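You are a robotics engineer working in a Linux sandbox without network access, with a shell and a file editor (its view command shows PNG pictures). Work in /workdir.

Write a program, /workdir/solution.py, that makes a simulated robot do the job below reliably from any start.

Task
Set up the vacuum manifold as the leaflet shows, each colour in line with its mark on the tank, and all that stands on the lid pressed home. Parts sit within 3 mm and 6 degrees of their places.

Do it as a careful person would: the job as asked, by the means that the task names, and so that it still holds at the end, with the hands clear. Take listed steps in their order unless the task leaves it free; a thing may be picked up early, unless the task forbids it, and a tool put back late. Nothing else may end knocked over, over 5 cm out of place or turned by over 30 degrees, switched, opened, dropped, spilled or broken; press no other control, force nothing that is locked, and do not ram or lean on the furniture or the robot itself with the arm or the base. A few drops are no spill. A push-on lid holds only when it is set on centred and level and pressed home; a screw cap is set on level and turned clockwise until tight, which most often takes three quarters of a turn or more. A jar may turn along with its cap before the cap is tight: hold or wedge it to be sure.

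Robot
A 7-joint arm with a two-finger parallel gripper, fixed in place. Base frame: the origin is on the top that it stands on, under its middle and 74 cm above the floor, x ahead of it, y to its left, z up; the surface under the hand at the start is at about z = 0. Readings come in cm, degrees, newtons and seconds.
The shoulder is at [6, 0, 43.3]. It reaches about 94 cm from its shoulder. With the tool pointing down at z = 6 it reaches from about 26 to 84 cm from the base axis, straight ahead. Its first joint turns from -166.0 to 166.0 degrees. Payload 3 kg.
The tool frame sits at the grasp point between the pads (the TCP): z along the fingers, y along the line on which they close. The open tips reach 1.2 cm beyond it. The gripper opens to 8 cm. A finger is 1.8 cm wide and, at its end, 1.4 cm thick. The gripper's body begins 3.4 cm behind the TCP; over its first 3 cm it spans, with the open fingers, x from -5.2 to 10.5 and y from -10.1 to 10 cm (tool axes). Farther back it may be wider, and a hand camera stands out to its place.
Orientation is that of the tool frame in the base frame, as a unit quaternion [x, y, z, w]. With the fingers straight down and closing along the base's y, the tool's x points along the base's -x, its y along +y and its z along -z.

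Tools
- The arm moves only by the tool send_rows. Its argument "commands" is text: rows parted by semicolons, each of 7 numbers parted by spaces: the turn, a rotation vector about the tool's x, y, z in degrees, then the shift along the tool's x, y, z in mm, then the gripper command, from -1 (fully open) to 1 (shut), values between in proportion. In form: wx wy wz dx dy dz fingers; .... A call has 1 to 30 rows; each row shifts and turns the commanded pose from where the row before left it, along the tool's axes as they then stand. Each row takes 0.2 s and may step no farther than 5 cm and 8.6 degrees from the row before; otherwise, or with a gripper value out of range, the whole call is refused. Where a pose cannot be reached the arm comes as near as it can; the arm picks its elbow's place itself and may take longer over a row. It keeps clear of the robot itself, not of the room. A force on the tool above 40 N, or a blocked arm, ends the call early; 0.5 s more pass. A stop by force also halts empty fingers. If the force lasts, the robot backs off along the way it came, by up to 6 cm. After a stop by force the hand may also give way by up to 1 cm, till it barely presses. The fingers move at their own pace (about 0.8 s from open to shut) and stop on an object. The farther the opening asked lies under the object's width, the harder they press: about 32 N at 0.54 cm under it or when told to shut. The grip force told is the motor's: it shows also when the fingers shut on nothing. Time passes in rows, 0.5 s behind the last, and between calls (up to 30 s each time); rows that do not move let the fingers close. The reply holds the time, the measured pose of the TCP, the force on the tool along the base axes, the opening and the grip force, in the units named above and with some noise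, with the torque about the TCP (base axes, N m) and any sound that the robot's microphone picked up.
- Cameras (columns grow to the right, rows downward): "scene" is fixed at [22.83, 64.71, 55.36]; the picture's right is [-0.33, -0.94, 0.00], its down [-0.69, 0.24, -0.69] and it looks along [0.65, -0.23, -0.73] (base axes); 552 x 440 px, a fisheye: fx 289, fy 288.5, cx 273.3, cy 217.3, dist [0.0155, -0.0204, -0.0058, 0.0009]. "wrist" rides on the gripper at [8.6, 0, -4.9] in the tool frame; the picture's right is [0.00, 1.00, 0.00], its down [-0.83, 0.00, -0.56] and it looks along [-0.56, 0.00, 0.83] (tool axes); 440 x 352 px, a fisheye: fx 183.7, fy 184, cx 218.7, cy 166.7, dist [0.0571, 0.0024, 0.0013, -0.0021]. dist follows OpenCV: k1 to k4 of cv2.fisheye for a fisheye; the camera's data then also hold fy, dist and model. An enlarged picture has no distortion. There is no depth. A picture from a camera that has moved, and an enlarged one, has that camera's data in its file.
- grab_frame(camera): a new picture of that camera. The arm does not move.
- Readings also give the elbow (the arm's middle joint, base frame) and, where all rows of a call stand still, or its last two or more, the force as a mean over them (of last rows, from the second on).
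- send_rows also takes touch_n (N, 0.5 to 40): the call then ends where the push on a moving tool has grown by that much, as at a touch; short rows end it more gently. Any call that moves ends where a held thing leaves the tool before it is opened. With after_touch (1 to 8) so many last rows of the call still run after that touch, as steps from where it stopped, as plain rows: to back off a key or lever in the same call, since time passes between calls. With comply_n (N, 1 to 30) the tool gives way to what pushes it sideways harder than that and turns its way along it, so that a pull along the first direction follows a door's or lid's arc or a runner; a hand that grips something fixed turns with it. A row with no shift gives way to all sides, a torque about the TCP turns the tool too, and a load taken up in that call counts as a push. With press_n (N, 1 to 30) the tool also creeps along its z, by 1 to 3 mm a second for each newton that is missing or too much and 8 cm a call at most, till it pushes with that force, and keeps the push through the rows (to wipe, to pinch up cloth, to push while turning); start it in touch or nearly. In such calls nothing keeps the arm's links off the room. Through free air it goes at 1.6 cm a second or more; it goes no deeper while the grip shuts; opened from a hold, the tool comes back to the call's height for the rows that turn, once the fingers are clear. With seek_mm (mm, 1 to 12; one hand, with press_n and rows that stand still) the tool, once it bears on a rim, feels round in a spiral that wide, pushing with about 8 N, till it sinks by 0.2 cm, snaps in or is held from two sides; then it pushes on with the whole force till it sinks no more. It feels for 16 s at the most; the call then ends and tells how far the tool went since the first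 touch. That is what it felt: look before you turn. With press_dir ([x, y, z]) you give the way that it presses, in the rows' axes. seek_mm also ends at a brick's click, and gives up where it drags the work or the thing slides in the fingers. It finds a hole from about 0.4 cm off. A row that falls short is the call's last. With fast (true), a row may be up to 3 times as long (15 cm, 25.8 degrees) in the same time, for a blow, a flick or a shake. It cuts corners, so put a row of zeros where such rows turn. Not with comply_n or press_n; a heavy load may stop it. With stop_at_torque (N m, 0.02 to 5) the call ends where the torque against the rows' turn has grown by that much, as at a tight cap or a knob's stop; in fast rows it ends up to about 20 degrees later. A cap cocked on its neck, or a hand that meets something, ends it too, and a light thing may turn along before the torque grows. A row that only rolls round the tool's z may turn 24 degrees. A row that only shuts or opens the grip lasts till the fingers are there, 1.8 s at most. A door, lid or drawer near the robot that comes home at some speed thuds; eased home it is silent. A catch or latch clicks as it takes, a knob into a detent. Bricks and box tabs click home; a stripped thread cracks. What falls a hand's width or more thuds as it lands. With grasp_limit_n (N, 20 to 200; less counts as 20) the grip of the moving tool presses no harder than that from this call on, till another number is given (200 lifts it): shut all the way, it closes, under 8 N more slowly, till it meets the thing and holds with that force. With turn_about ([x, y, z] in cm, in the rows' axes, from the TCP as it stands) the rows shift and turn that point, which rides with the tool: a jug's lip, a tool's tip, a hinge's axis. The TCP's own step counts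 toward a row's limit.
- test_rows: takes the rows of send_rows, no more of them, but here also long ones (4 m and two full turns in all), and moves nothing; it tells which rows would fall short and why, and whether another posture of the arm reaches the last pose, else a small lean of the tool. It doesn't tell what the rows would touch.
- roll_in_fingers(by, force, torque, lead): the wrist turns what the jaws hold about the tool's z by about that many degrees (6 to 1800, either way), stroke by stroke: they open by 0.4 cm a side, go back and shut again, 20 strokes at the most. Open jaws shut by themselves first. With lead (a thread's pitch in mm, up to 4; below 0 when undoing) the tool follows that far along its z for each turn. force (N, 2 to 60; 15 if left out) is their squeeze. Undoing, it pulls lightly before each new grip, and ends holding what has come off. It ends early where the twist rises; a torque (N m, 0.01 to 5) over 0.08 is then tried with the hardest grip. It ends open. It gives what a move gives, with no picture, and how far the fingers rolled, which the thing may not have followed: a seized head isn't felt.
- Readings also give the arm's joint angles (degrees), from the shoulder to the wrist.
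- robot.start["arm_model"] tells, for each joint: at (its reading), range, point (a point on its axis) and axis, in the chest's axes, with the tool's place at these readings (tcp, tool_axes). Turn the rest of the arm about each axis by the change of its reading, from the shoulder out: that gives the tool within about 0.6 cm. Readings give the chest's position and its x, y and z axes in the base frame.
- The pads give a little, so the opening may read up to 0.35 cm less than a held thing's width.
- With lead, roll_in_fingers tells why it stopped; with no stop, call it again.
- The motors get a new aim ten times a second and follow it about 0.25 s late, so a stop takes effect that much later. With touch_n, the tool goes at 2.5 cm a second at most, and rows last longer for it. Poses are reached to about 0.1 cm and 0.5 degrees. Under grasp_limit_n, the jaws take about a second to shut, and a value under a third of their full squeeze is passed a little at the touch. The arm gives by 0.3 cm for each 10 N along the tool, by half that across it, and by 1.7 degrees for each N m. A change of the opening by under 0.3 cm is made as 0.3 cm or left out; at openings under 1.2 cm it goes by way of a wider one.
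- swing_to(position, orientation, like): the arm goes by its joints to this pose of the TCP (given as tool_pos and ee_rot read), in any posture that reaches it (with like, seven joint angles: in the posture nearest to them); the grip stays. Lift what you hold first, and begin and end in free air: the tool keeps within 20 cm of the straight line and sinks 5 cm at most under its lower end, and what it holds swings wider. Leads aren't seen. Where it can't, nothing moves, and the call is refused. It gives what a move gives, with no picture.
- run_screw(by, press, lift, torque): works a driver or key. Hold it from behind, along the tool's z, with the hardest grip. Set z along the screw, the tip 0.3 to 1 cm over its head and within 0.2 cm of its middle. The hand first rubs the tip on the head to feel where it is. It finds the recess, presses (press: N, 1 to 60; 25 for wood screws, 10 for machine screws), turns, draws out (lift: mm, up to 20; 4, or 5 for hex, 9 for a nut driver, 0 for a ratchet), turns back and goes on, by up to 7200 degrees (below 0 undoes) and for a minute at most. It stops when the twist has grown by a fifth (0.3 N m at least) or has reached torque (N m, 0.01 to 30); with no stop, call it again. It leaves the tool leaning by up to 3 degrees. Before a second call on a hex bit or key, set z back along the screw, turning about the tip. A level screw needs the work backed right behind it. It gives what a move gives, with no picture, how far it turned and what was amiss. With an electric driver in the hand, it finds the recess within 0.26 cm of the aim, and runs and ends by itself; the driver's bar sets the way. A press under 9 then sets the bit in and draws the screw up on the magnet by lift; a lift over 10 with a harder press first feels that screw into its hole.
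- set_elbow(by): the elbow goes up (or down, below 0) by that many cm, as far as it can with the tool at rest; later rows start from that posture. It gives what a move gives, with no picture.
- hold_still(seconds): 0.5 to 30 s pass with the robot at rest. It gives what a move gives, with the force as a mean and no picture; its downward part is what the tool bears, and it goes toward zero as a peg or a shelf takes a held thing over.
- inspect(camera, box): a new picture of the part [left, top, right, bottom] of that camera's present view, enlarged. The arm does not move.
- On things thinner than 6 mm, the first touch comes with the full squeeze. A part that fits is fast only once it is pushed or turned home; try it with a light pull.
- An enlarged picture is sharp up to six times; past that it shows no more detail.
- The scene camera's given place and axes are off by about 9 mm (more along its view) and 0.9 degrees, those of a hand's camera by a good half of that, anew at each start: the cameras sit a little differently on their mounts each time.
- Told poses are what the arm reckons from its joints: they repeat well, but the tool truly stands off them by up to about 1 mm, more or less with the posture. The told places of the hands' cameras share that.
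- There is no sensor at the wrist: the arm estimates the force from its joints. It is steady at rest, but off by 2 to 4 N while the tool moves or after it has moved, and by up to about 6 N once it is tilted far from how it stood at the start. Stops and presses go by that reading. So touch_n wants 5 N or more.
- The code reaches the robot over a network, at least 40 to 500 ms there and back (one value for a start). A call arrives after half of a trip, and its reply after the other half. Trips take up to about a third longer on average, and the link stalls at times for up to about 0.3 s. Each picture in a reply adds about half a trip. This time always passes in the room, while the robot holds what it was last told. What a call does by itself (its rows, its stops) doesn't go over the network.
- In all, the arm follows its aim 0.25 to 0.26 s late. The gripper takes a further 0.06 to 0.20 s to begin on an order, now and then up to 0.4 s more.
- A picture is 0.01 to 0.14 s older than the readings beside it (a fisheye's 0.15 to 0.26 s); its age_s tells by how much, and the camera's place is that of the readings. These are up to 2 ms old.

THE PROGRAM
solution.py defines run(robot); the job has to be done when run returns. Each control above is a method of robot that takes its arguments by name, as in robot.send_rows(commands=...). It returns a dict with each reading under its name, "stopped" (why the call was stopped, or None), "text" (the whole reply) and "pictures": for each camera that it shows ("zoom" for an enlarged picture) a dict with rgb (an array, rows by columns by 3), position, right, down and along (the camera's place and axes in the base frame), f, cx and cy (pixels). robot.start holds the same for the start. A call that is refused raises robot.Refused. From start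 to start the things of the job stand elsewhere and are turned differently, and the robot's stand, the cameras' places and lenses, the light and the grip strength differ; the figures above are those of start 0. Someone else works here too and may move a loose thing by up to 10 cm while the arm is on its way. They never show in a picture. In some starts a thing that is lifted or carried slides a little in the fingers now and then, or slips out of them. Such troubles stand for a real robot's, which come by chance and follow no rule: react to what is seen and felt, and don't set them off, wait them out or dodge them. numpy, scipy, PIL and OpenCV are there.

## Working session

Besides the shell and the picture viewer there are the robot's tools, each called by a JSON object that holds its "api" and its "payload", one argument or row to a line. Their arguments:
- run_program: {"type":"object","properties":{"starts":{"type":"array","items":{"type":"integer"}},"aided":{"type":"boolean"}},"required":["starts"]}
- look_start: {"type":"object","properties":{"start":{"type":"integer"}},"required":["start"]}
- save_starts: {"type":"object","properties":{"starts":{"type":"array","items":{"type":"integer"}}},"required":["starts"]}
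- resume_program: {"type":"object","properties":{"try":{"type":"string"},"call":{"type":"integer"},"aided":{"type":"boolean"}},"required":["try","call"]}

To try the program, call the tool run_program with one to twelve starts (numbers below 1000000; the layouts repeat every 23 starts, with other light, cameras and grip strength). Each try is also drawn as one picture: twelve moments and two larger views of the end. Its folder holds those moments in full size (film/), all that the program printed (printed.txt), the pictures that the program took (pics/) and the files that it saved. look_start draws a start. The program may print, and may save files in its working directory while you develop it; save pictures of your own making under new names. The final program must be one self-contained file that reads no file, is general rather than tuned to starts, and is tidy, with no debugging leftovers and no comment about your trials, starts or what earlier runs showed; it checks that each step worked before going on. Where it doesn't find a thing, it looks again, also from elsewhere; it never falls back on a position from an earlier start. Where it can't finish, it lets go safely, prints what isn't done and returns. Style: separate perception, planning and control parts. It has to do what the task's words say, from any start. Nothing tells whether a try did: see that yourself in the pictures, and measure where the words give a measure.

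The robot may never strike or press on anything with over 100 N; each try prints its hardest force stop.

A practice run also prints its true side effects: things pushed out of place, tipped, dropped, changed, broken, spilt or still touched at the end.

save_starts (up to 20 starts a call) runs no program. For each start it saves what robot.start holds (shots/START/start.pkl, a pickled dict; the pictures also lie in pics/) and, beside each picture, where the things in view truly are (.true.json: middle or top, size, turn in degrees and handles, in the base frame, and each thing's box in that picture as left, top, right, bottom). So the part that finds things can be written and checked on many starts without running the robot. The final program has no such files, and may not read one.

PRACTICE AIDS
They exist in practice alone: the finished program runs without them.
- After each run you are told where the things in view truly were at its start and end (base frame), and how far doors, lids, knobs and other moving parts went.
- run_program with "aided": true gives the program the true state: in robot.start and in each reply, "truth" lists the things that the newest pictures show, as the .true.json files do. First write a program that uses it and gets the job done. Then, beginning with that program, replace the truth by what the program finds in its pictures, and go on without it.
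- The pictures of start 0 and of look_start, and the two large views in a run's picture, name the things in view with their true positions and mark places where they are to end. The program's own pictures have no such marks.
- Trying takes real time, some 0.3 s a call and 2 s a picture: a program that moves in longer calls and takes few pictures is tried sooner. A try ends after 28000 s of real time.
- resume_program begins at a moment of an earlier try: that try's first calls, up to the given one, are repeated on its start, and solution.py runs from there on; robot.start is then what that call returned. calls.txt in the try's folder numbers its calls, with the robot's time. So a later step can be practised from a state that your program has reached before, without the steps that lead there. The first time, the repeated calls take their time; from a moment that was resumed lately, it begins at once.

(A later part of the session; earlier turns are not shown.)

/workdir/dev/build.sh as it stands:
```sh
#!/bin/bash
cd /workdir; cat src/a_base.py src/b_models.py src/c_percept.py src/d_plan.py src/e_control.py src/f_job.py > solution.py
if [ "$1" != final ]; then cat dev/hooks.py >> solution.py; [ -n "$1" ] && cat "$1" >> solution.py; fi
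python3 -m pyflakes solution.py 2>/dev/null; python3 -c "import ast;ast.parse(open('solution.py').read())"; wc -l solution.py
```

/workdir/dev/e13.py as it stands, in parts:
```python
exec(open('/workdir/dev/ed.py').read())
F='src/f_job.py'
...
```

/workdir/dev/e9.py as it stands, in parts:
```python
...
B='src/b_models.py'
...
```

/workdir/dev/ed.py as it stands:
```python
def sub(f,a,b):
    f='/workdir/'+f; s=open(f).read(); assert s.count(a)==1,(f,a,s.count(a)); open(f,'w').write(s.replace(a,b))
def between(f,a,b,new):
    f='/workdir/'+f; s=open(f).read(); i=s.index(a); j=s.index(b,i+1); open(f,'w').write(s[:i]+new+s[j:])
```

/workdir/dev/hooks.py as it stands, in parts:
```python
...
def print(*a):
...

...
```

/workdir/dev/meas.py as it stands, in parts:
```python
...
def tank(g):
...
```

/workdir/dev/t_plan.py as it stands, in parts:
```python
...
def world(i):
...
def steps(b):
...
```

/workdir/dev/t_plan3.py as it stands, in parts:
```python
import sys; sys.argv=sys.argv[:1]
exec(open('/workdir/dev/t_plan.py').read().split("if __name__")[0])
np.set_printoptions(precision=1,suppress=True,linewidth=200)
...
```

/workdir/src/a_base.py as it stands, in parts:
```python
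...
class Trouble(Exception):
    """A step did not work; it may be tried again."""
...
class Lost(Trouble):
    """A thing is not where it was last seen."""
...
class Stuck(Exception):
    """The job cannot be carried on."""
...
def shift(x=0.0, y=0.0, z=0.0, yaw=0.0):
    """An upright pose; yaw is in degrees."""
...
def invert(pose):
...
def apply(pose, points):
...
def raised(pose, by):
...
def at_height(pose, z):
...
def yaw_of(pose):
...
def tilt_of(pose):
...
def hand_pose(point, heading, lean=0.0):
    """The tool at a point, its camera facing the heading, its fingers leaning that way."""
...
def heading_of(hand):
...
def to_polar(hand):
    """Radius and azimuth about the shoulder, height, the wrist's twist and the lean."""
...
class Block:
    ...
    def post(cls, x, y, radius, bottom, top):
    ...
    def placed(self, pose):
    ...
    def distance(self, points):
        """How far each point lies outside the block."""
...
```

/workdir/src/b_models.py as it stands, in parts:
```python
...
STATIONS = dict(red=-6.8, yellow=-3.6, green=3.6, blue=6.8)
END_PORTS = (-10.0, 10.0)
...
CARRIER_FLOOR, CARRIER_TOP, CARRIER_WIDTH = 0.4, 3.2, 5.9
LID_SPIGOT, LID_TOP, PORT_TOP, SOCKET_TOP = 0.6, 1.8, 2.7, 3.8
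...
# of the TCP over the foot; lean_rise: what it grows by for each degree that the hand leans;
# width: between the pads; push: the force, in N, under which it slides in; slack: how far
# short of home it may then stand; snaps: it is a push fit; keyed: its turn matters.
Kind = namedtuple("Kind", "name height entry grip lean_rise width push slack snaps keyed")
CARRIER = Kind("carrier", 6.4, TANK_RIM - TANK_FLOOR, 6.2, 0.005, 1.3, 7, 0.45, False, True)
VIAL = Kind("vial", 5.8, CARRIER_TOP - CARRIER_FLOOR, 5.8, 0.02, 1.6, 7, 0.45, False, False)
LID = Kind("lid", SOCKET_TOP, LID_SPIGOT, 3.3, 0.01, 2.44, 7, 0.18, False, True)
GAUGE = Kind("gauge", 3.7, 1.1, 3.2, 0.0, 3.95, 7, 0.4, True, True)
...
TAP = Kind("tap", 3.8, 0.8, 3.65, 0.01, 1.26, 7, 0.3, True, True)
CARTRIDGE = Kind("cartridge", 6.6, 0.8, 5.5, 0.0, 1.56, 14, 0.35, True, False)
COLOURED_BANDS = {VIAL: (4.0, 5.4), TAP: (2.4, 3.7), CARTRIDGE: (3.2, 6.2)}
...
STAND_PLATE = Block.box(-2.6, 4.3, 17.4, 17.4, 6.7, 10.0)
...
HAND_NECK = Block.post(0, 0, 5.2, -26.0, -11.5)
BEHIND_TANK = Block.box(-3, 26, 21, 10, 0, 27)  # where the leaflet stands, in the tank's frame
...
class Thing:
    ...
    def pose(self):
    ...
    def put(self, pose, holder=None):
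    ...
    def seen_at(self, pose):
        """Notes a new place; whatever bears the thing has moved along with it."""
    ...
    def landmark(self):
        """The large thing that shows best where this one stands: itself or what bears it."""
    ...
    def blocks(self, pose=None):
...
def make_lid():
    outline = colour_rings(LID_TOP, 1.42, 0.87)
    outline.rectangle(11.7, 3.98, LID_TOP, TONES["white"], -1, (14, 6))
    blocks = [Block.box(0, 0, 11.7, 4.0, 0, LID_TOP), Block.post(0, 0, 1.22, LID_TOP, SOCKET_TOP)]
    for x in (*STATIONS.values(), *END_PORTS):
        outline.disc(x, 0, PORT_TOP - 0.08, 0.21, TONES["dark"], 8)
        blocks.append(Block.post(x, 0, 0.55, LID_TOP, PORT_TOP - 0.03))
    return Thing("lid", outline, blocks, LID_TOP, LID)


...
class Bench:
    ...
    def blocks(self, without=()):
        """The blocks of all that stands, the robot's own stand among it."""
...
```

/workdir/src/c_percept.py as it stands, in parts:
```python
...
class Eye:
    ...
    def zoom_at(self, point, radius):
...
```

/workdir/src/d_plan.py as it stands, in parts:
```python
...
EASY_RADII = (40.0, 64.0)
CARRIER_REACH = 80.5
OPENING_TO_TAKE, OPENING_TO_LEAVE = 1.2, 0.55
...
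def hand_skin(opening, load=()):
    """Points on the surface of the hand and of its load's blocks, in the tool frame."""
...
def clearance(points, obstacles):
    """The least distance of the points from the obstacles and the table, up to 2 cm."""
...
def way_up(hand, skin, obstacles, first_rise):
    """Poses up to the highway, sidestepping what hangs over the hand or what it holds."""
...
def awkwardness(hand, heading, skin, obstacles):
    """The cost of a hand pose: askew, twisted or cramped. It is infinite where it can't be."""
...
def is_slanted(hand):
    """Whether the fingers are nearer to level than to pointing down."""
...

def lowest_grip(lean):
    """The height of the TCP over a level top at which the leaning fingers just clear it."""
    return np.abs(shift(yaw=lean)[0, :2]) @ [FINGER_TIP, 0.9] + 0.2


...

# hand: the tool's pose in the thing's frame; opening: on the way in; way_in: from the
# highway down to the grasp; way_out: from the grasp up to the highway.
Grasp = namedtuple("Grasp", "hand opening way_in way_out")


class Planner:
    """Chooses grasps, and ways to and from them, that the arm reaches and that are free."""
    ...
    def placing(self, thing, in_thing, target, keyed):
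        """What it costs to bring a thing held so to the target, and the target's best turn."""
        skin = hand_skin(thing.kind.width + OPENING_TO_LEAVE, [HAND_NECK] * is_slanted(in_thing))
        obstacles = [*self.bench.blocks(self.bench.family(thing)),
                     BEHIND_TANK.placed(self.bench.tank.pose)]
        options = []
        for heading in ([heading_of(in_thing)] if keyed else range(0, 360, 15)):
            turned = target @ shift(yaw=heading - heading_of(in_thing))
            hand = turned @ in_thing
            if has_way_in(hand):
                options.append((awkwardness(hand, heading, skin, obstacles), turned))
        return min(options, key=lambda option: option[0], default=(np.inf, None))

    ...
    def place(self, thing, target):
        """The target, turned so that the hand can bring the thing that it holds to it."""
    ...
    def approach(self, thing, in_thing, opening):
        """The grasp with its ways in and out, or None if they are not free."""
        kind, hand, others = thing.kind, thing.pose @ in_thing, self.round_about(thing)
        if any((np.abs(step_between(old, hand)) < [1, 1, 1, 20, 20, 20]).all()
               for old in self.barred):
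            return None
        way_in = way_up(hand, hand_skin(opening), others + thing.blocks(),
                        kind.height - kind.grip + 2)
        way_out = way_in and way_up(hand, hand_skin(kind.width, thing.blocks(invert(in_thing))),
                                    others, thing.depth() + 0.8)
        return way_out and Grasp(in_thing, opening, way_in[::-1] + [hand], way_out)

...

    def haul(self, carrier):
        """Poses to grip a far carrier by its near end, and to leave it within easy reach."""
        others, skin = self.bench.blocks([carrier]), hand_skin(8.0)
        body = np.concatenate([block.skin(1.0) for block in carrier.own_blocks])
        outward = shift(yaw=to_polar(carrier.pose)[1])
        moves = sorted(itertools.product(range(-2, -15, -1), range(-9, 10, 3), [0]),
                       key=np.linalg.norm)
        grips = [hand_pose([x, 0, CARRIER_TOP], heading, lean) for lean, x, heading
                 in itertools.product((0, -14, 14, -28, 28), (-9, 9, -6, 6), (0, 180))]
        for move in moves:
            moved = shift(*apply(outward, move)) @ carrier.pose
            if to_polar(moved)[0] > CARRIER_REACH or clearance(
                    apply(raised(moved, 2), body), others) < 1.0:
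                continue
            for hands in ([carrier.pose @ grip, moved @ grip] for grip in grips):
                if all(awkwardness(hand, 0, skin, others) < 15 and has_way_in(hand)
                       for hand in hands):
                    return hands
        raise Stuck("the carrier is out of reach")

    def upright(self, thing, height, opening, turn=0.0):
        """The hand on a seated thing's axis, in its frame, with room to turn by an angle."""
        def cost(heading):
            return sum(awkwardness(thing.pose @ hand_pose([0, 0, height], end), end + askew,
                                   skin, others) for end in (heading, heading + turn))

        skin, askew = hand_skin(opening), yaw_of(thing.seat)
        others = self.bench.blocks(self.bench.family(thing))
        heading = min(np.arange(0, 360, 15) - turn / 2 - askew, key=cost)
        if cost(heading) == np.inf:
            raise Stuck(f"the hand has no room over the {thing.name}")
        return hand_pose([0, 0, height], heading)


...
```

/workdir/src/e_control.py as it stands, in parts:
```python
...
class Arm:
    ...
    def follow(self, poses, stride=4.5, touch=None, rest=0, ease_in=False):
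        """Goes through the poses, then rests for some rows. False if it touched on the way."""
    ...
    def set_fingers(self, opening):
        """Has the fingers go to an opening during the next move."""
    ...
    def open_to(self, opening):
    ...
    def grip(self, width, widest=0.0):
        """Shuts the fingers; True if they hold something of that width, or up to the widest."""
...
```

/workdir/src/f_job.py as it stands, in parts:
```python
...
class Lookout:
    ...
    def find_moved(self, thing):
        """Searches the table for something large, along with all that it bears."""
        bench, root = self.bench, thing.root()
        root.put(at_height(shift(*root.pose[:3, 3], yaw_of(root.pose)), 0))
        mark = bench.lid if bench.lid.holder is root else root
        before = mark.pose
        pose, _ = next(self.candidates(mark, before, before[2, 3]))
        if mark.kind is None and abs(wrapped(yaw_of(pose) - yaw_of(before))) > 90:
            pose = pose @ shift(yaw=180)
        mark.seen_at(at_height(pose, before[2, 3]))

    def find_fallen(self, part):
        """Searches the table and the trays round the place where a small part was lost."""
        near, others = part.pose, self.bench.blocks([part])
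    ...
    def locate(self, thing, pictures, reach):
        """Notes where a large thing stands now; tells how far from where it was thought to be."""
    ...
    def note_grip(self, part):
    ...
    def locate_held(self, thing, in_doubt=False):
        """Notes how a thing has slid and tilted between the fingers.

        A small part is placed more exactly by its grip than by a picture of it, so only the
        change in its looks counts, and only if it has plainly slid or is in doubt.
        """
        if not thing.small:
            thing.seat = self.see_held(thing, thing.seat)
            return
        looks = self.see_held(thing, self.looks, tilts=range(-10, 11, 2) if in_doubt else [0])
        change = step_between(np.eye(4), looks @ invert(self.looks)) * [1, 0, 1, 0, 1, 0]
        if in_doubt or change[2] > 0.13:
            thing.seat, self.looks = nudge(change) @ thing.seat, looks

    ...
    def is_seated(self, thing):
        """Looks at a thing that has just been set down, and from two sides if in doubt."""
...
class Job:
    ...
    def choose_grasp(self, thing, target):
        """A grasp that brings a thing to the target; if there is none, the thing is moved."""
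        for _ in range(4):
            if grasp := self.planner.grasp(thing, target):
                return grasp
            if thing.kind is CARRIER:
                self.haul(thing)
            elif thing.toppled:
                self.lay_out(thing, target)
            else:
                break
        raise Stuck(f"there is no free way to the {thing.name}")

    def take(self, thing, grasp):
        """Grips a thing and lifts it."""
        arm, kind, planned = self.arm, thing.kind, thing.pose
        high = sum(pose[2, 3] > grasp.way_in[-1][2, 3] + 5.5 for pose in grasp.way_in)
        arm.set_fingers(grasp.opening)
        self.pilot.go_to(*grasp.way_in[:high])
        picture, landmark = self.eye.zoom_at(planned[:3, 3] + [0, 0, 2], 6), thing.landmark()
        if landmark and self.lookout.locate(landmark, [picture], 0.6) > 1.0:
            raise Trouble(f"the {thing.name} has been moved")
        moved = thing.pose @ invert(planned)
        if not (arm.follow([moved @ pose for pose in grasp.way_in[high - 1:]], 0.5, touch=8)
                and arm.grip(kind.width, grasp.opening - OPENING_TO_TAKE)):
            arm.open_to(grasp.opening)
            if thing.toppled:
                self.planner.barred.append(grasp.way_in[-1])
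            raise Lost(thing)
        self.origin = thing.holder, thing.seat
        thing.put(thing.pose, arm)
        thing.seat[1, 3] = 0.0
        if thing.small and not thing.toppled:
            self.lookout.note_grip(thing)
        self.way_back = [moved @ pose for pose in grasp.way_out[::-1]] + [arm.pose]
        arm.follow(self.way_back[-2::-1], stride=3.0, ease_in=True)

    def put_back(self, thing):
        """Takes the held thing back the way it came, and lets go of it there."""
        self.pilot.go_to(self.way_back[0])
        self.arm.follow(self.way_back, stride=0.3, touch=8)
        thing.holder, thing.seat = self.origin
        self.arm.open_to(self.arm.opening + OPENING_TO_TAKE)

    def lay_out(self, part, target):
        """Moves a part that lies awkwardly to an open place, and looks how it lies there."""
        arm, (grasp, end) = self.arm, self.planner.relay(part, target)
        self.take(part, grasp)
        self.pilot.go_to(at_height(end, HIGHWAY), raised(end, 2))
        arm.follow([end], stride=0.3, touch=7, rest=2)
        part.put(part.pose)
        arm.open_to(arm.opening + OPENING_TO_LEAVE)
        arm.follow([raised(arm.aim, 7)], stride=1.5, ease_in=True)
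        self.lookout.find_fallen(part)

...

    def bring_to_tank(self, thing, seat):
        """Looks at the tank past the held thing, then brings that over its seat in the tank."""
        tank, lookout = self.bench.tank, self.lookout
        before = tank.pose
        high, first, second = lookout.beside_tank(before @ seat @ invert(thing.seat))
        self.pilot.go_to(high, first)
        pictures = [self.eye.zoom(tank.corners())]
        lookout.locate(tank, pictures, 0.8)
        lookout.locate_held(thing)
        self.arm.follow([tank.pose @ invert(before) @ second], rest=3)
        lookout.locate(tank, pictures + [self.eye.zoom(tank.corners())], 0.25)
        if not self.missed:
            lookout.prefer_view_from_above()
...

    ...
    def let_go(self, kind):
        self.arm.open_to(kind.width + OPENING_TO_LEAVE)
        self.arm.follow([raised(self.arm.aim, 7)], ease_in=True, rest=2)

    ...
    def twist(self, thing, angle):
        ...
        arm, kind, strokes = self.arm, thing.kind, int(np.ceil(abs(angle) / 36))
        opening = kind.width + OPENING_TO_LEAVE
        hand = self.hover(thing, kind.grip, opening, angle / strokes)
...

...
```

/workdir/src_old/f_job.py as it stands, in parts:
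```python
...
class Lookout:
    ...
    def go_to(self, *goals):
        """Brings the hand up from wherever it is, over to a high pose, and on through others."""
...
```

```bash
cd /workdir; for r in 312 321 323 320; do echo == $r; awk '{d=$2-p; p=$2; printf "%s%s ", substr($4,1,1)=="i"?"i":($4=="swing_to"?"W":($4=="grab_frame"?"G":"")), ($4=="send_rows"?sprintf("%.1f",d):"")}' runs/044_start$r/calls.txt | fold -w 200 | head -7; done
```

```text
== 312
1.0 0.8 2.1 G i 2.8 i 3.4 i 5.4 i 4.2 G i 1.7 G i 1.7 G i i 4.5 i 3.5 1.2 2.6 1.8 2.5 i i 1.5 i 2.3 i 1.4 4.2 1.2 1.8 i 2.5 3.6 i 3.3 1.0 i 2.7 W 2.6 i i 2.3 i i 1.2 2.3 1.0 1.8 i 3.2 3.8 i 3.3 1.2 i 
2.7 1.2 2.6 i i 2.4 i i 1.2 2.3 1.4 1.8 i 3.1 3.2 i 3.5 1.0 i 2.7 2.6 i i 2.6 i i 1.2 2.4 1.4 1.8 i 3.7 3.8 i 3.4 1.1 i 2.7 0.9 2.9 i i 2.4 i i 1.2 2.4 1.4 1.8 i 2.8 6.2 i 3.5 1.2 3.3 1.7 4.0 i i 8.1 
i 2.4 i 7.7 2.4 1.0 1.8 i 1.8 4.8 i 3.5 1.6 i 1.9 2.0 W 3.1 i 1.0 6.4 i 1.9 W 6.6 i 3.7 1.2 i 3.0 1.2 3.4 i i 2.3 i i 1.1 2.6 1.0 1.7 1.0 2.6 i i 3.4 i 1.7 1.8 1.6 1.6 1.0 1.4 0.9 2.0 i i 2.1 i 1.5 2.
5 1.8 1.6 1.4 2.1 3.8 i 3.5 1.0 i 2.8 0.7 3.0 i 0.8 6.0 i 2.4 W 5.5 i 3.5 1.0 i 2.8 0.8 3.0 i i 2.4 i i 1.2 2.2 1.8 1.6 1.2 1.7 2.3 W 4.6 i 3.5 1.0 i 2.9 1.0 W 3.2 i i 2.1 i i 1.2 2.3 1.8 1.6 0.9 1.8 
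2.5 4.4 i 3.4 1.0 i 2.6 0.8 2.8 i i 2.4 i i 1.1 2.1 1.0 1.8 1.0 2.0 i i 2.2 i 1.7 1.8 1.0 1.3 1.2 1.4 1.0 2.0 i i 2.2 i 1.7 2.7 1.8 1.7 1.6 1.4 2.6 3.8 i 3.5 1.2 i 2.7 3.0 i i 2.1 i i 1.2 2.1 1.0 1.8 
1.1 2.0 i i 2.2 i 1.7 2.7 1.7 1.6 1.4 2.2 4.0 i 3.5 1.2 i 2.9 1.1 3.2 i i 2.2 i i 1.1 2.4 1.0 1.7 1.0 2.0 i i 2.2 i 1.7 2.7 1.7 1.8 1.6 1.4 2.3 3.9 i 3.5 1.1 i 2.7 3.4 i i 2.1 i i 1.1 2.5 1.4 1.8 1.0 
2.0 i i 2.3 i 1.7 2.7 1.8 1.6 1.4 1.9 4.2 i 5.2 1.0 i 3.7 1.2 W 3.0 i i 2.1 i i 1.2 2.9 1.8 1.5 1.5 1.8 2.8 3.8 i 3.9 1.1 i 2.7 1.0 2.6 i i 2.2 i i 1.1 2.6 1.8 1.6 1.0 1.7 3.1 4.3 i 3.9 1.2 i 2.9 1.2 
== 321
1.3 2.5 G i 3.1 i 3.6 i 5.6 i 4.1 G i 1.8 G i 1.9 G i i 4.6 i 2.6 2.7 G i 2.0 6.9 1.5 i 3.5 1.8 3.2 1.3 2.5 W 6.9 1.7 i 3.6 1.4 2.7 1.9 W 3.2 i i 1.8 i 2.5 i 1.6 4.3 1.7 1.9 i 2.7 4.0 i 3.8 1.3 i 2.8 
1.6 3.6 i i 2.6 i i 1.4 2.5 1.6 1.9 i 2.1 5.4 i 3.6 1.3 i 2.8 1.8 W 5.9 i i 2.7 i i 1.4 2.5 1.1 1.9 i 2.7 6.7 1.1 i 3.7 1.4 i 2.9 1.3 3.3 i i 2.7 i i 1.4 2.5 1.1 2.0 i 2.6 W 4.9 i 3.6 1.3 i 2.9 3.5 i 
i 2.6 i i 1.3 2.7 1.6 1.9 i 2.3 W 6.8 2.8 i 3.7 1.3 2.4 6.4 4.4 i i 8.7 i 2.9 i 8.2 2.4 1.1 2.0 i 1.9 6.8 6.1 i 3.7 1.1 i 1.9 2.4 5.9 i 1.4 W 5.9 i 3.8 i 3.9 1.6 i 3.7 1.1 4.6 i i 2.7 i i 1.4 2.6 1.1 
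1.9 1.2 W 1.9 i i 3.5 i 1.9 2.0 1.7 1.4 1.2 1.7 1.2 2.1 i i 2.4 i 1.6 2.8 1.9 1.8 1.5 2.3 4.3 i 3.7 1.1 i 3.2 W 3.6 i i 2.4 i i 1.4 2.6 1.9 1.7 1.2 1.9 2.1 5.0 i 3.7 1.3 i 3.1 1.0 4.1 i i 2.3 i i 1.4 
2.2 2.0 1.7 1.6 1.9 2.5 W 4.7 i 3.7 1.2 i 2.9 2.9 i i 2.5 i i 1.3 2.4 1.3 1.9 1.4 2.1 i i 2.6 i 1.9 2.8 2.0 1.7 1.6 2.2 6.7 1.5 i 3.7 1.3 i 2.9 W 2.5 i i 2.4 i i 1.4 2.4 1.2 1.9 1.2 2.1 i i 6.4 i 1.9 
2.9 1.9 1.8 1.5 1.4 4.5 i 3.9 1.1 i 2.8 1.9 3.0 i i 2.5 i i 1.4 2.5 1.1 2.1 1.1 2.4 i i 2.4 i 1.9 2.8 2.0 1.7 1.5 2.9 4.0 i 3.6 1.4 i 2.9 3.4 i i 2.4 i i 1.4 2.5 1.2 1.9 1.1 2.1 i i 2.5 i 1.9 3.0 1.9 
1.8 1.6 2.7 6.2 i 4.1 1.2 i 3.6 1.4 4.1 i i 2.5 i i 1.4 3.0 2.0 1.7 1.1 1.9 3.3 4.6 i 4.1 1.2 i 3.0 1.2 3.5 i i 2.2 i i 1.3 2.8 1.9 1.7 1.5 1.9 3.2 W 5.4 i 4.1 1.3 i 3.1 1.4 W 3.7 i i 2.2 i i 1.4 2.9 
== 323
1.0 3.0 G i 2.4 i 3.4 i 5.4 i 3.9 G i 1.6 G i 1.6 G i i 4.6 i 3.5 0.9 2.6 1.8 3.0 i i 1.6 i 2.5 i 1.3 4.2 1.3 1.8 i 2.6 3.6 i 3.5 1.2 i 2.6 2.7 i i 2.3 i i 1.2 2.3 1.0 1.7 i 3.2 3.7 i 3.5 1.2 i 2.6 1.
2 2.4 i i 2.4 i i 1.2 2.3 1.0 1.8 i 3.4 3.2 i 3.4 1.2 i 2.6 2.7 i i 2.6 i i 1.2 2.3 1.0 1.8 i 3.2 3.6 i 3.5 1.2 i 2.6 0.9 2.7 i i 2.4 i i 1.2 2.3 1.0 1.8 i 3.1 6.4 i 3.5 1.0 2.0 2.6 W 3.0 G i 8.3 3.8 
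i 3.6 6.6 G i 6.9 i 3.5 1.0 4.0 1.5 W 5.4 i i 8.2 i 2.6 i 7.9 2.4 1.5 1.8 i 2.0 5.2 i 3.5 1.6 i 2.9 0.8 3.4 i i 2.4 i i 1.1 2.4 1.0 1.8 1.0 1.7 i i 3.2 i 1.5 2.6 1.8 1.5 1.4 2.3 3.5 i 3.3 1.2 i 2.8 2.
8 i i 2.2 i i 1.0 2.5 1.7 1.8 1.6 1.0 1.7 2.2 4.1 i 3.3 1.0 i 2.9 W 3.2 i i 2.1 i i 1.1 2.2 1.8 1.6 1.4 1.8 2.4 4.4 i 3.5 1.1 i 2.8 1.0 2.6 i i 2.4 i i 1.1 2.6 1.0 1.7 1.0 2.0 i i 2.2 i 1.7 2.6 1.8 1.
6 1.4 2.3 3.6 i 3.5 1.1 i 2.7 3.9 i 6.0 i W 4.2 i i i i i 4.5 i 1.2 6.4 i 4.0 W 3.6 i 1.3 5.7 i 2.8 W 6.5 2.8 i 0.8 W 5.0 i W 4.6 i 3.4 1.2 2.8 5.4 2.3 1.0 2.0 2.6 W 3.6 i i i i i 7.0 i 1.2 W 6.4 i 9.
3 5.7 i 3.4 1.2 3.2 2.7 2.4 1.0 1.9 2.6 3.6 i i i i i 7.0 i 1.2 6.2 i 3.9 1.1 W 2.7 i 3.4 1.2 3.0 1.4 1.2 W 1.5 i 2.5 i 1.2 1.7 0.7 1.0 2.3 1.0 1.8 1.0 1.1 W 1.8 i i 5.4 i 1.7 1.5 1.0 1.8 0.9 1.4 1.0 
1.8 1.5 1.3 1.0 1.8 1.0 1.4 1.1 W 2.0 i i 2.3 i 1.7 2.7 1.8 1.7 1.6 1.4 2.0 4.0 i 3.5 1.0 i 2.8 1.3 3.0 i i 2.2 i i 1.2 2.2 1.0 1.8 1.0 1.9 i i 2.4 i 1.7 2.7 1.8 1.5 1.6 3.3 3.9 i 3.5 1.0 i 2.6 0.8 3.
== 320
1.1 2.8 G i 2.6 i 3.4 i 5.4 i 3.7 G i 1.6 G i 1.6 G i i 4.3 i 3.4 1.0 2.7 1.4 2.5 i i 1.6 i 2.3 i 1.4 4.2 1.3 1.7 i 2.6 3.8 i 3.5 1.0 i 2.8 0.8 4.0 i i 2.3 i i 1.1 2.3 1.0 1.7 i 2.7 5.2 i 3.2 1.0 i 2.
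6 1.4 3.3 i i 2.4 i i 1.2 2.3 1.3 1.8 i 3.1 4.7 i 3.5 1.2 i 2.7 0.9 4.0 i i 2.6 i i 1.1 2.4 0.9 1.8 i 2.8 4.8 i 3.4 0.9 i 2.6 1.1 3.8 i i 2.3 i i 1.2 2.3 1.0 1.7 i 2.8 5.3 i 3.7 1.6 3.3 2.0 4.1 i i 10
.9 i 2.5 i 8.7 2.2 1.0 1.9 i 1.8 5.6 i 3.5 1.0 i 2.8 1.0 W 4.2 i i 2.3 i i 1.0 2.4 1.4 1.8 1.0 2.1 i i 6.0 i 1.5 2.5 1.8 1.5 1.4 2.4 W 3.8 i 3.5 1.1 i 2.8 W 3.1 i i 2.1 i i 1.1 1.6 1.6 1.7 1.6 1.4 1.8
 2.0 4.4 i 3.4 1.0 i 2.9 W 3.1 i i 2.1 i i 1.1 2.3 1.8 1.5 1.5 1.7 2.4 4.6 i 3.5 1.2 i 2.7 1.9 2.7 i i 2.3 i i 1.2 2.2 1.0 1.7 1.7 2.0 i i 2.2 i 1.6 2.8 1.7 1.6 1.3 2.3 4.2 i 3.5 1.1 i 2.7 0.7 3.2 i i
 2.1 i i 1.1 2.2 1.0 1.8 1.0 1.9 i i 2.2 i 1.7 1.5 1.0 1.1 1.2 1.5 1.1 2.0 i i 2.1 i 1.7 2.7 1.9 1.6 1.3 1.5 4.4 i 3.4 1.2 i 2.6 1.5 2.8 i i 2.1 i i 1.1 2.2 0.9 1.8 1.0 1.9 i i 2.2 i 1.6 2.7 1.8 1.5 1
.4 2.2 4.4 i 3.5 1.2 i 2.6 1.0 3.2 i i 2.1 i i 1.1 1.8 1.5 1.9 1.7 1.0 2.0 i i 2.2 i 1.6 1.8 1.1 1.2 0.9 1.4 1.0 1.9 i i 2.2 i 1.7 2.7 1.8 1.6 1.4 1.9 4.8 i 3.8 1.0 i 2.6 1.2 3.7 i i 2.1 i i 1.1 2.8 1
.8 1.6 1.8 1.8 2.3 4.1 i 3.8 1.0 i 2.7 0.8 3.1 i i 1.9 i i 1.2 2.7 1.8 1.5 1.4 1.8 2.8 4.6 i 3.9 1.0 i 2.7 1.0 3.3 i i 2.0 i i 1.2 2.7 1.7 1.6 1.1 1.8 2.9 3.4 i 3.8 1.0 i 2.8 2.8 i i 2.0 i i 1.1 2.5 1
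```

```bash
cd /workdir; for f in $(grep -l "passed its limit" runs/0{2[4-9],3[01]}*/log.txt 2>/dev/null); do echo "== $f"; grep -n -B3 -A2 "~.*passed its limit" $f | grep -vE "fit |SEE" | cut -c1-250 | sed 's/the force on the tool passed its limit at/LIM/; s/(the readings are from after the stop)//' | head -9; done
```

```text
== runs/024_start45/log.txt
98-[122 192]    TRUE seated blue vial [-0.   -0.07  0.  ] yaw 0.3 tilt 0/0.0
99-[122 192] GRASP lid [  22.26  -66.77    3.38 -204.76    8.  ] ways 17 23
101:[129 210]       ~  ['stopped in row 2: LIM 40 N '] [14.74, -20.42, 3.35] F [0.3, -1.1, 0.3] op 2.47
102-[129 210] EVENT stopped in row 2: LIM 40 N (the  [-36.1, 46.4, -33.4, 163.0, -53.4, -26.4, -151.3]
103-[129 210] PRINT Trying again, because the arm was stopped in row 2: LIM 40 N .
== runs/029_start49/log.txt
102-[132 205]    TRUE seated blue vial [0.15 0.08 0.02] yaw -0.7 tilt 0/0.0
103-[132 205] GRASP lid [ 20.64 -32.78   3.5  -46.37 -20.  ] ways 17 21
105:[137 219]       ~  ['stopped in row 1: LIM 40 N '] [23.36, -11.16, 3.4] F [2.6, 1.0, 0.8] op 2.46
106-[137 219] EVENT stopped in row 1: LIM 40 N (the  [-2.5, 39.3, -27.4, 162.4, -55.4, -5.1, 14.7]
107-[140 228] SWING [7.5, -3.4, -34.7, 147.5, -25.0, 49.6, -38.1] [-25.4, -2.8, -1.8, 147.7, -22.8, 48.7, -39.8] [ 0.05  0.01 -0.04] None
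== runs/029_start51/log.txt
251-[313 521]       ~  ['stopped in row 11: TOUCH'] [53.64, 28.41, 14.98] F [0.8, -2.1, 3.1] op 0.0
252-[314 523]       ~ 20 [] [53.67, 28.44, 14.94] F [-2.5, -2.1, 21.4] op 0.0
253:[315 524]       ~ 26 ['heard: snap', 'stopped in row 3: LIM 40 N '] [53.69, 28.39, 14.85] F [0.7, -1.2, 2.1] op 0.0
254-[315 524] EVENT stopped in row 3: LIM 40 N (the  [28.9, 29.6, 1.7, 125.1, -2.1, 25.3, -0.1]
255-[316 526]       ~ 2 [] [53.69, 28.42, 14.89] F [0.8, -1.2, 2.0] op 0.0
== runs/031_start57/log.txt
217-[266 578]    TRUE turn red tap [-0.13 -0.11 -0.07] yaw -0.4 tilt 0/0.0
219-[270 588]       ~  ['stopped in row 10: TOUCH'] [60.61, -7.37, 14.95] F [0.2, 2.0, 0.8] op 0.0
220:[271 590]       ~ 20 ['heard: snap', 'stopped in row 4: LIM 40 N '] [60.67, -7.37, 14.84] F [-1.5, 0.7, -0.1] op 0.0
221-[271 590] EVENT stopped in row 4: LIM 40 N (the  [-13.0, 29.3, 4.8, 125.8, -5.9, 25.0, -1.3]
222-[272 592]       ~ 2 [] [60.66, -7.37, 14.82] F [-0.7, 0.3, 3.6] op 0.0
```

```bash
cd /workdir; grep -hE "has been moved|(carrier|lid|tank|tray) is not where" runs/0{1[0-9],2[0-9],3[018],44}_*/printed.txt runs/0{1[0-9],2[0-9],3[01]}_*/events.txt 2>/dev/null | sed 's/^[0-9]* //' | sort | uniq -c; grep -lE "has been moved|(tank|tray) is not where" runs/0{1[0-9],2[0-9],3[018],44}_*/{printed,events}.txt 2>/dev/null | tr '\n' ' '; sed -n 1,13p src/b_models.py; sed -n 1,60p dev/t_plan.py
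```

```text
     14 Trying again, because the carrier is not where it was.
      4 Trying again, because the lid is not where it was.
      8 Trying again, because the tank is not where it was.
      6 Trying again, because the vial tray is not where it was.
      2 Trying again: the carrier is not where it was.
      3 Trying again: the lid is not where it was.
      8 Trying again: the tank is not where it was.
     27 the lid is not where it was
runs/014_start8/events.txt runs/015_start15/events.txt runs/016_start22/events.txt runs/018_start32/events.txt runs/038_start310/printed.txt # ======================================================================================
# Models: the measures of the kit and of the robot, and the edges that a camera sees
# ======================================================================================

TONES = {name: np.array(weights, float) for name, weights in dict(
    red=(1, -1, 0), yellow=(.5, .5, -1), green=(-1, 1, 0), blue=(-1, 0, 1),
    white=(0, 0, 1), light=(.4, .4, .2), dark=(-.4, -.4, -.2), any=(0, 0, 0)).items()}
HUES = dict(red=2, yellow=48, green=130, blue=215)
STATIONS = dict(red=-6.8, yellow=-3.6, green=3.6, blue=6.8)
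END_PORTS = (-10.0, 10.0)
TRAY_COLUMNS, TRAY_ROW, TRAY_TOP = (-7.5, -2.5, 2.5, 7.5), 2.75, 1.8
TANK_FLOOR, TANK_RIM, MARK_HEIGHT = 1.2, 8.6, 1.65
CARRIER_FLOOR, CARRIER_TOP, CARRIER_WIDTH = 0.4, 3.2, 5.9
import sys,pickle,time,json; sys.path.insert(0,'/workdir/dev')
exec(''.join(open(f'/workdir/src/{n}.py').read() for n in ('a_base','b_models','c_percept','d_plan')))
np.set_printoptions(precision=0,suppress=True,linewidth=200)
def tr(i):
    t={}
    for c in ('scene','wrist'):
        for x in json.load(open(f'/workdir/shots/{i}/pics/000_{c}.true.json'))['things']: t[x['name']]=x
    f=lambda n,d: shift(*t[n]['centre'][:2],0,t[n]['yaw'])@shift(*d)
    return dict(tank=f('manifold tank',[-1.05,0]),carrier=f('vial carrier',[0,0]),lid=f('manifold lid',[0,0]),trayA=f('red vial',[-2.5,-2.75]),trayB=f('red cartridge',[-7.5,-2.75]))
def world(i):
    T=tr(i); b=Bench()
    b.tank.put(T['tank']); b.carrier.put(T['carrier']); b.lid.put(T['lid'])
    for k,plan,cols in (('trayA','vial tray','yellow blue red green green red blue yellow'.split()),('trayB','cartridge tray','blue yellow green red'.split()+[None]*3)):
        t=make_tray(); t.put(T[k]); b.things.append(t)
        for (kind,seat),c in zip([(k,s) for k,ss in TRAY_PLANS[plan].items() for s in ss],cols):
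            p=make_part(kind,c); p.holder,p.seat=t,seat; b.things.append(p)
    b.note_border()
    return b
def steps(b):
    yield b.carrier,b.tank,shift(z=TANK_FLOOR)
    for c,x in STATIONS.items(): yield b.parts(VIAL,c)[0],b.carrier,shift(x,0,CARRIER_FLOOR)
    yield b.lid,b.tank,shift(z=TANK_RIM-LID_SPIGOT)
    yield b.parts(GAUGE)[0],b.lid,shift(z=SOCKET_TOP-GAUGE.entry)
    for s,x in zip(b.parts(STOPPER),END_PORTS): yield s,b.lid,shift(x,0,PORT_TOP-.8)
    for c,x in STATIONS.items(): yield b.parts(TAP,c)[0],b.lid,shift(x,0,PORT_TOP-.8)
    for c,x in STATIONS.items(): yield b.parts(CARTRIDGE,c)[0],b.parts(TAP,c)[0],shift(0,0,3.0)
if __name__=='__main__':
  for i in eval(sys.argv[1]):
    d=pickle.load(open(f'/workdir/shots/{i}/start.pkl','rb')); b=world(i); P=Planner(b); out='%2d'%i; t0=time.time(); last=from_polar(50,0,27)
    for th,h,seat in steps(b):
        try:
            g=P.grasp(th,h.pose@seat); pol=to_polar(th.pose@g.hand); c,tg=P.placing(th,g.hand,h.pose@seat)
            side=[np.linalg.norm((w-th.pose@g.hand)[:2,3]) for w in (g.way_in[0],g.way_out[-1])]
            top=at_height(tg@g.hand,HIGHWAY)
            bad=sum(not reachable(p) for p in sum(route(last,g.way_in[0])+route(g.way_out[-1],top),[])); last=top
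            cl=clearance(apply(th.pose@g.hand,hand_skin(th.kind.width+1.2)),b.blocks([th])); cl2=clearance(apply(tg@g.hand,hand_skin(th.kind.width+.55)),b.blocks([th]))
            if pol[4] or abs(pol[3])>90 or max(side)>.1 or bad or min(cl,cl2)<.2 or len(sys.argv)>2:
                if abs(pol[4])>.1 or abs(pol[3])>90 or max(side)>.1 or bad or min(cl,cl2)<.2 or len(sys.argv)>2:
                    out+='\n    %-16s r%.0f tw%.0f>%.0f lean%.0f side %.0f/%.0f cl %.2f/%.2f %s'%(th.name,pol[0],pol[3],to_polar(top)[3],pol[4],*side,cl,cl2,'BAD%d'%bad if bad else '')
        except Stuck as e: out+='\n    STUCK '+th.name; tg=h.pose@seat
        th.put(tg,h)
    print(out,' %.0fs'%(time.time()-t0),flush=True)
```

```bash
cd /workdir; export OMP_NUM_THREADS=1; rm -rf src_old10; cp -r src src_old10; python3 - <<'E'
exec(open('/workdir/dev/ed.py').read())
# the head that the fingers have to pass
sub('src/b_models.py','''# width: between the pads; push: the force, in N, under which it slides in; slack: how far
# short of home it may then stand; snaps: it is a push fit; keyed: its turn matters.
Kind = namedtuple("Kind", "name height entry grip lean_rise width push slack snaps keyed")
''','''# width: between the pads; push: the force, in N, under which it slides in; slack: how far
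# short of home it may then stand; snaps: it is a push fit; keyed: its turn matters;
# flange: by how much it is wider above the pads.
Kind = namedtuple("Kind", "name height entry grip lean_rise width push slack snaps keyed flange",
                  defaults=[0.0])
''')
sub('src/b_models.py','1.56, 14, 0.35, True, False)','1.56, 14, 0.35, True, False, 0.5)')
sub('src/b_models.py','CARRIER_FLOOR, CARRIER_TOP, CARRIER_WIDTH = 0.4, 3.2, 5.9','CARRIER_FLOOR, CARRIER_TOP, CARRIER_WIDTH, PORT_WIDTH = 0.4, 3.2, 5.9, 1.1')
sub('src/b_models.py','Block.post(x, 0, 0.55, LID_TOP, PORT_TOP - 0.03)','Block.post(x, 0, PORT_WIDTH / 2, LID_TOP, PORT_TOP - 0.03)')
sub('src/d_plan.py','''        skin = hand_skin(thing.kind.width + OPENING_TO_LEAVE, [HAND_NECK] * is_slanted(in_thing))
''','''        skin = hand_skin(opening_to_leave(thing.kind), [HAND_NECK] * is_slanted(in_thing))
''')
sub('src/d_plan.py','''def lowest_grip(lean):''','''def opening_to_leave(kind):
    """The opening at which the fingers come off a seated thing without catching on it."""
    return kind.width + kind.flange + OPENING_TO_LEAVE


def lowest_grip(lean):''')
sub('src/f_job.py','self.arm.open_to(kind.width + OPENING_TO_LEAVE)','self.arm.open_to(opening_to_leave(kind))')
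sub('src/f_job.py','opening = kind.width + OPENING_TO_LEAVE','opening = opening_to_leave(kind)')
sub('src/f_job.py','arm.open_to(arm.opening + OPENING_TO_LEAVE)','arm.open_to(arm.opening + part.kind.flange + OPENING_TO_LEAVE)')

# hauling the carrier or the lid
sub('src/d_plan.py','CARRIER_REACH = 80.5','HANDY_RADII = (23.0, 80.5)')
sub('src/d_plan.py','''# hand: the tool's pose in the thing's frame; opening: on the way in; way_in: from the
# highway down to the grasp; way_out: from the grasp up to the highway.
Grasp = namedtuple("Grasp", "hand opening way_in way_out")
''','''def end_grips(thing):
    """Grips that do for drawing a large thing over the table, with their width and opening."""
    leans = 0, -14, 14, -28, 28
    if thing.kind is CARRIER:
        return [hand_pose([x, 0, CARRIER_TOP], heading, lean) for lean, x, heading
                in itertools.product(leans, (-9, 9, -6, 6), (0, 180))], CARRIER_WIDTH, 8.0
    ports = itertools.product(leans, (*END_PORTS, *STATIONS.values()), range(0, 360, 30))
    return [hand_pose([x, 0, LID_TOP + lowest_grip(lean) - 0.05], heading, lean)
            for lean, x, heading in ports], PORT_WIDTH, PORT_WIDTH + OPENING_TO_TAKE


def is_handy(pose):
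    """Whether a large thing that stands there is neither too far off nor too near the stand."""
    level_with_plate = at_height(pose, STAND_PLATE.pose[2, 3])[None, :3, 3]
    return (HANDY_RADII[0] < to_polar(pose)[0] < HANDY_RADII[1]
            and STAND_PLATE.distance(level_with_plate)[0] > 5.5)


# hand: the tool's pose in the thing's frame; width: of what the pads meet; opening: on the way
# in; way_in: from the highway down to the grasp; way_out: from the grasp on, with the thing.
Grasp = namedtuple("Grasp", "hand width opening way_in way_out")
''')
sub('src/d_plan.py','Grasp(in_thing, opening, way_in[::-1] + [hand], way_out)','Grasp(in_thing, kind.width, opening, way_in[::-1] + [hand], way_out)')
s=open('src/d_plan.py').read()
a=s.index('    def haul(self, carrier):'); b=s.index('    def upright(self')
s=s[:a]+'''    def drags(self, thing, others):
        """Short, free ways over the table that leave a large thing at a handy place."""
        sole = thing.own_blocks[0].skin(1.0) * [1, 1, 0] + [0, 0, 1.5]
        needed = min(0.5, clearance(apply(thing.pose, sole), others) - 0.05)
        moves = np.array(list(itertools.product(range(-16, 17, 2), repeat=2)))
        for move in sorted(moves, key=np.linalg.norm)[1:]:
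            way = [shift(*share * move) for share in np.linspace(0.2, 1, 5)]
            end = way[-1] @ thing.pose
            if is_handy(end) and cv2.pointPolygonTest(self.bench.border, end[:2, 3], True) > 2:
                rooms = [clearance(apply(step @ thing.pose, sole), others) for step in way]
                if min(rooms) > needed and rooms[-1] > 1.0:
                    yield way

    def haul(self, thing):
        """A grasp of a large thing that stands awkwardly, whose way out draws it elsewhere."""
        in_things, width, opening = end_grips(thing)
        others = [*self.bench.blocks([thing]), BEHIND_TANK.placed(self.bench.tank.pose)]
        skin, options = hand_skin(opening), []
        for in_thing in in_things:
            hand = thing.pose @ in_thing
            cost = 180 - tilt_of(hand) + awkwardness(hand, heading_of(in_thing), skin, others)
            if cost < np.inf and clearance(apply(hand, skin), thing.blocks()) > 0.1:
                options.append((cost, in_thing, hand))
        drags = list(itertools.islice(self.drags(thing, others), 20))
        for _, in_thing, hand in sorted(options, key=lambda option: option[0])[:30]:
            way_in = drags and way_up(hand, skin, others + thing.blocks(), 2.0)
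            for way in ([step @ hand for step in drag] for drag in drags if way_in):
                if all(awkwardness(pose, 0, skin, others) < np.inf for pose in way):
                    return Grasp(in_thing, width, opening, way_in[::-1] + [hand], way)
        raise Stuck(f"there is no free way to the {thing.name}")

'''+s[b:]
open('src/d_plan.py','w').write(s)

sub('src/f_job.py','''            if thing.kind is CARRIER:
                self.haul(thing)''','''            if not thing.small:
                self.haul(thing)''')
s=open('src/f_job.py').read()
a=s.index('    def take(self, thing, grasp):'); b=s.index('    def put_back(self')
s=s[:a]+'''    def seize(self, thing, grasp):
        """Looks at a thing from close by and grips it; tells the way out, as it now lies."""
        arm, planned = self.arm, thing.pose
        high = sum(pose[2, 3] > grasp.way_in[-1][2, 3] + 5.5 for pose in grasp.way_in)
        arm.set_fingers(grasp.opening)
        self.pilot.go_to(*grasp.way_in[:high])
        picture = self.eye.zoom_at(planned[:3, 3] + [0, 0, 2], 6 + np.hypot(*grasp.hand[:2, 3]))
        if thing.landmark() and self.lookout.locate(thing.landmark(), [picture], 0.6) > 1.0:
            raise Trouble(f"the {thing.name} has been moved")
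        moved = thing.pose @ invert(planned)
        if not (arm.follow([moved @ pose for pose in grasp.way_in[high - 1:]], 0.5, touch=8)
                and arm.grip(grasp.width, grasp.opening - OPENING_TO_TAKE)):
            arm.open_to(grasp.opening)
            if thing.toppled:
                self.planner.barred.append(grasp.way_in[-1])
            raise Lost(thing)
        return [moved @ pose for pose in grasp.way_out]

    def take(self, thing, grasp):
        """Grips a thing and lifts it."""
        arm, way_out = self.arm, self.seize(thing, grasp)
        self.origin = thing.holder, thing.seat
        thing.put(thing.pose, arm)
        thing.seat[1, 3] = 0.0
        if thing.small and not thing.toppled:
            self.lookout.note_grip(thing)
        self.way_back = way_out[::-1] + [arm.pose]
        arm.follow(way_out, stride=3.0, ease_in=True)

'''+s[b:]
a=s.index('    def haul(self, carrier):'); b=s.index('    def bring_to_tank(self')
s=s[:a]+'''    def haul(self, thing):
        """Draws a large thing that stands too far off, or too near the stand, by one end."""
        arm, grasp = self.arm, self.planner.haul(thing)
        way, start = self.seize(thing, grasp), arm.pose
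        try:
            arm.follow([raised(arm.aim, 0.2), raised(way[-1], 0.2), way[-1]], 0.5, touch=12)
            thing.put(at_height(arm.pose @ invert(start) @ thing.pose, 0))
        finally:
            arm.open_to(grasp.opening)

'''+s[b:]
open('src/f_job.py','w').write(s)
sub('src/f_job.py','''        mark.seen_at(at_height(pose, before[2, 3]))
''','''        mark.seen_at(at_height(pose, before[2, 3]))
        if mark is not root and not self.is_seated(mark):
            raise Stuck("the lid has come off the tank")
''')
E
cat > dev/t_move.py <<'E'
import sys; B=sys.argv[1:]; sys.argv=sys.argv[:1]
exec(open('/workdir/dev/t_plan.py').read().split("if __name__")[0])
np.set_printoptions(precision=1,suppress=True,linewidth=200)
rng=np.random.default_rng(int(B[0])); which=B[1]
for i in eval(B[2]):
  for rep in range(int(B[3])):
    b=world(i); P=Planner(b); S=list(steps(b))
    if which=='lid':
        for th,h,seat in S[:5]: th.put(h.pose@seat,h)
    th,h,seat=S[5 if which=='lid' else 0]; p0=th.pose
    others=[*b.blocks([th]),BEHIND_TANK.placed(b.tank.pose)]; sole=th.own_blocks[0].skin(1.0)*[1,1,0]+[0,0,1.5]
    for _ in range(100):
        a=rng.uniform(0,6.283); d=rng.uniform(6,10)
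        p=shift(d*np.cos(a),d*np.sin(a))@p0@shift(yaw=rng.uniform(-10,10))
        if clearance(apply(p,sole),others)>0.5: break
    if len(B)>4: p=shift(12.2,15.7,0,-70)
    th.put(p); t0=time.time(); out=''
    try:
        for k in range(4):
            if P.grasp(th,h.pose@seat): out+=' OK'; break
            g=P.haul(th); mv=g.way_out[-1]@invert(g.way_in[-1]); out+=' haul x%.0f h%.0f l%.0f by %s'%(g.hand[0,3],heading_of(g.hand),to_polar(g.way_in[-1])[4],mv[:2,3]); th.put(mv@th.pose)
        else: out+=' LOOP'
    except Stuck: out+=' STUCK'
    print(i,p[:2,3],'r%.0f yaw %.0f'%(to_polar(p)[0],yaw_of(p)),out,'%.0fs'%(time.time()-t0),flush=True)
E
dev/build.sh final; python3 dev/t_move.py 0 lid "[15]" 1 x; (timeout 420 python3 dev/t_move.py 1 lid "range(23)" 3 > /tmp/m1.txt 2>&1 &); timeout 420 python3 dev/t_move.py 2 carrier "range(23)" 3 > /tmp/m2.txt 2>&1; sleep 5; wc -l /tmp/m?.txt; grep -v "[0-9]  OK" /tmp/m1.txt /tmp/m2.txt | cut -c6-150
```

```text
2077 solution.py
15 [12.2 15.7] r17 yaw -70  haul x-10 h150 l-14 by [12.  0.] OK 1s
  17 /tmp/m1.txt
  69 /tmp/m2.txt
  86 total
m2.txt:0 [ 89.7 -20.9] r86 yaw -173  STUCK 0s
m2.txt:1 [ 53.3 -69.7] r84 yaw 125  haul x9 h-0 l0 by [0. 8.] OK 1s
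m2.txt:3 [89.7 -6.6] r84 yaw -152  haul x9 h180 l0 by [-4.  6.] OK 0s
m2.txt:4 [74.7 50.1] r85 yaw -128  haul x9 h-0 l0 by [-4. -4.] OK 0s
m2.txt:4 [76.4 50.7] r87 yaw -135  haul x6 h-0 l-14 by [-6. -4.] OK 0s
m2.txt:5 [77.8 44.8] r85 yaw -134  haul x9 h-0 l0 by [-6.  0.] OK 0s
m2.txt:5 [77.3 48. ] r86 yaw -133  haul x9 h-0 l0 by [-6. -2.] OK 0s
m2.txt:6 [ 91.7 -18.6] r88 yaw 159  haul x6 h-0 l-28 by [-8. -2.] OK 0s
m2.txt:7 [ 88.4 -33.2] r89 yaw -138  STUCK 0s
m2.txt:8 [ 50.4 -74.3] r87 yaw 123  haul x9 h180 l0 by [-2.  6.] OK 0s
m2.txt:9 [90.6 -8.4] r85 yaw 164  haul x9 h180 l0 by [-6. -0.] OK 0s
m2.txt:10 [79.3 46.3] r87 yaw -147  haul x9 h-0 l0 by [-8.  0.] OK 0s
m2.txt:10 [78.6 45.5] r86 yaw -142  haul x9 h-0 l0 by [-6. -2.] OK 0s
m2.txt:12 [ 46.9 -72.9] r84 yaw 166  haul x9 h180 l0 by [-0.  4.] OK 0s
m2.txt:12 [ 39.7 -81. ] r88 yaw 155  haul x9 h-0 l-28 by [10. 14.] OK 0s
m2.txt:12 [ 39.5 -78.3] r85 yaw 152  haul x6 h-0 l-28 by [ 8. 10.] OK 1s
m2.txt:13 [72.7 53.6] r86 yaw -135  haul x9 h-0 l0 by [-2. -6.] OK 0s
m2.txt:14 [ 58.6 -68.5] r86 yaw 125  haul x9 h-0 l0 by [-2.  6.] OK 1s
m2.txt:15 [22.8 87.5] r89 yaw -63  STUCK 0s
m2.txt:15 [28.2 80.4] r83 yaw -55  STUCK 0s
m2.txt:15 [18.6 89.5] r90 yaw -66  STUCK 0s
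m2.txt:17 [ 87.8 -17.3] r84 yaw 165  haul x6 h180 l0 by [-4. -0.] OK 0s
m2.txt:18 [ 67.1 -64.3] r89 yaw 140  haul x9 h-0 l-14 by [-6.  6.] OK 0s
m2.txt:18 [ 70.9 -55.5] r85 yaw 128  haul x9 h180 l0 by [-6.  2.] OK 0s
m2.txt:20 [ 69.3 -61.9] r89 yaw 149  STUCK 0s
m2.txt:20 [ 64.4 -68.1] r90 yaw 162  STUCK 0s
m2.txt:20 [ 68.  -56.5] r84 yaw 163  haul x9 h180 l0 by [-6.  0.] OK 0s
m2.txt:21 [70.9 56.4] r86 yaw -150  haul x9 h180 l0 by [-6. -2.] OK 0s
m2.txt:22 [ 62.  -62.4] r84 yaw 133  STUCK 0s
m2.txt:22 [ 66.4 -59.6] r85 yaw 127  haul x9 h-0 l0 by [-6.  2.] OK 0s
```

```bash
cd /workdir; export OMP_NUM_THREADS=1; cat > /tmp/dbg.py <<'E'
import sys; sys.argv=sys.argv[:1]
exec(open('/workdir/dev/t_plan.py').read().split("if __name__")[0])
np.set_printoptions(precision=1,suppress=True,linewidth=200)
for i,p in ((0,shift(89.7,-20.9,0,-173)),(7,shift(88.4,-33.2,0,-138)),(15,shift(22.8,87.5,0,-63)),(15,shift(28.2,80.4,0,-55)),(20,shift(69.3,-61.9,0,149)),(22,shift(62,-62.4,0,133))):
    b=world(i); P=Planner(b); th=b.carrier; p0=th.pose; th.put(p)
    others=[*b.blocks([th]),BEHIND_TANK.placed(b.tank.pose)]
    ins,w,o=end_grips(th); skin=hand_skin(o)
    opt=[(awkwardness(p@g,heading_of(g),skin,others)<np.inf, clearance(apply(p@g,skin),th.blocks())>.1) for g in ins]
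    sole=th.own_blocks[0].skin(1.0)*[1,1,0]+[0,0,1.5]
    print(i,'was',p0[:2,3],'r%.1f'%to_polar(p0)[0],'yaw %.0f'%yaw_of(p0),'cl0 %.1f'%clearance(apply(p0,sole),others),'grips',np.sum(opt,0),sum(a and c for a,c in opt),'drags',[d[-1][:2,3].tolist() for d in P.drags(th,others)][:8])
E
python3 /tmp/dbg.py; grep -v "[0-9]  OK" /tmp/m1.txt | cut -c1-150; wc -l /tmp/m1.txt
```

```text
0 was [ 82.7 -25.5] r80.8 yaw -178 cl0 0.0 grips [ 0 30] 0 drags [[-6.0, 0.0], [-6.0, 2.0], [-6.0, 4.0], [-8.0, 0.0], [-8.0, -2.0], [-8.0, 2.0], [-6.0, 6.0], [-8.0, 4.0]]
7 was [ 80.6 -27.8] r79.6 yaw -144 cl0 1.5 grips [ 0 30] 0 drags [[-8.0, 4.0], [-8.0, 6.0], [-6.0, 8.0], [-10.0, 4.0], [-8.0, 8.0], [-10.0, 6.0], [-6.0, 10.0], [-12.0, 2.0]]
15 was [18.4 81.1] r82.0 yaw -65 cl0 1.5 grips [ 2 30] 2 drags [[-6.0, -8.0], [-2.0, -10.0], [-8.0, -8.0], [-10.0, -8.0], [-12.0, -8.0], [-12.0, -10.0], [-14.0, -8.0], [-14.0, -10.0]]
15 was [18.4 81.1] r82.0 yaw -65 cl0 1.5 grips [ 0 30] 0 drags [[-8.0, -2.0], [-10.0, -2.0], [-12.0, -2.0], [-14.0, -2.0], [-16.0, -2.0]]
20 was [ 60.6 -59.2] r80.5 yaw 156 cl0 1.5 grips [ 2 30] 2 drags [[-6.0, 6.0], [-8.0, 4.0], [-8.0, 6.0], [-6.0, 8.0], [-10.0, 4.0], [-8.0, 8.0], [-10.0, 6.0], [-12.0, 4.0]]
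22 was [ 57.2 -57.6] r77.1 yaw 127 cl0 1.5 grips [ 0 30] 0 drags [[-4.0, 2.0], [-2.0, 4.0], [-4.0, 4.0], [0.0, 6.0], [-2.0, 6.0], [-6.0, 4.0], [-4.0, 6.0], [-2.0, 8.0]]
34 /tmp/m1.txt
```

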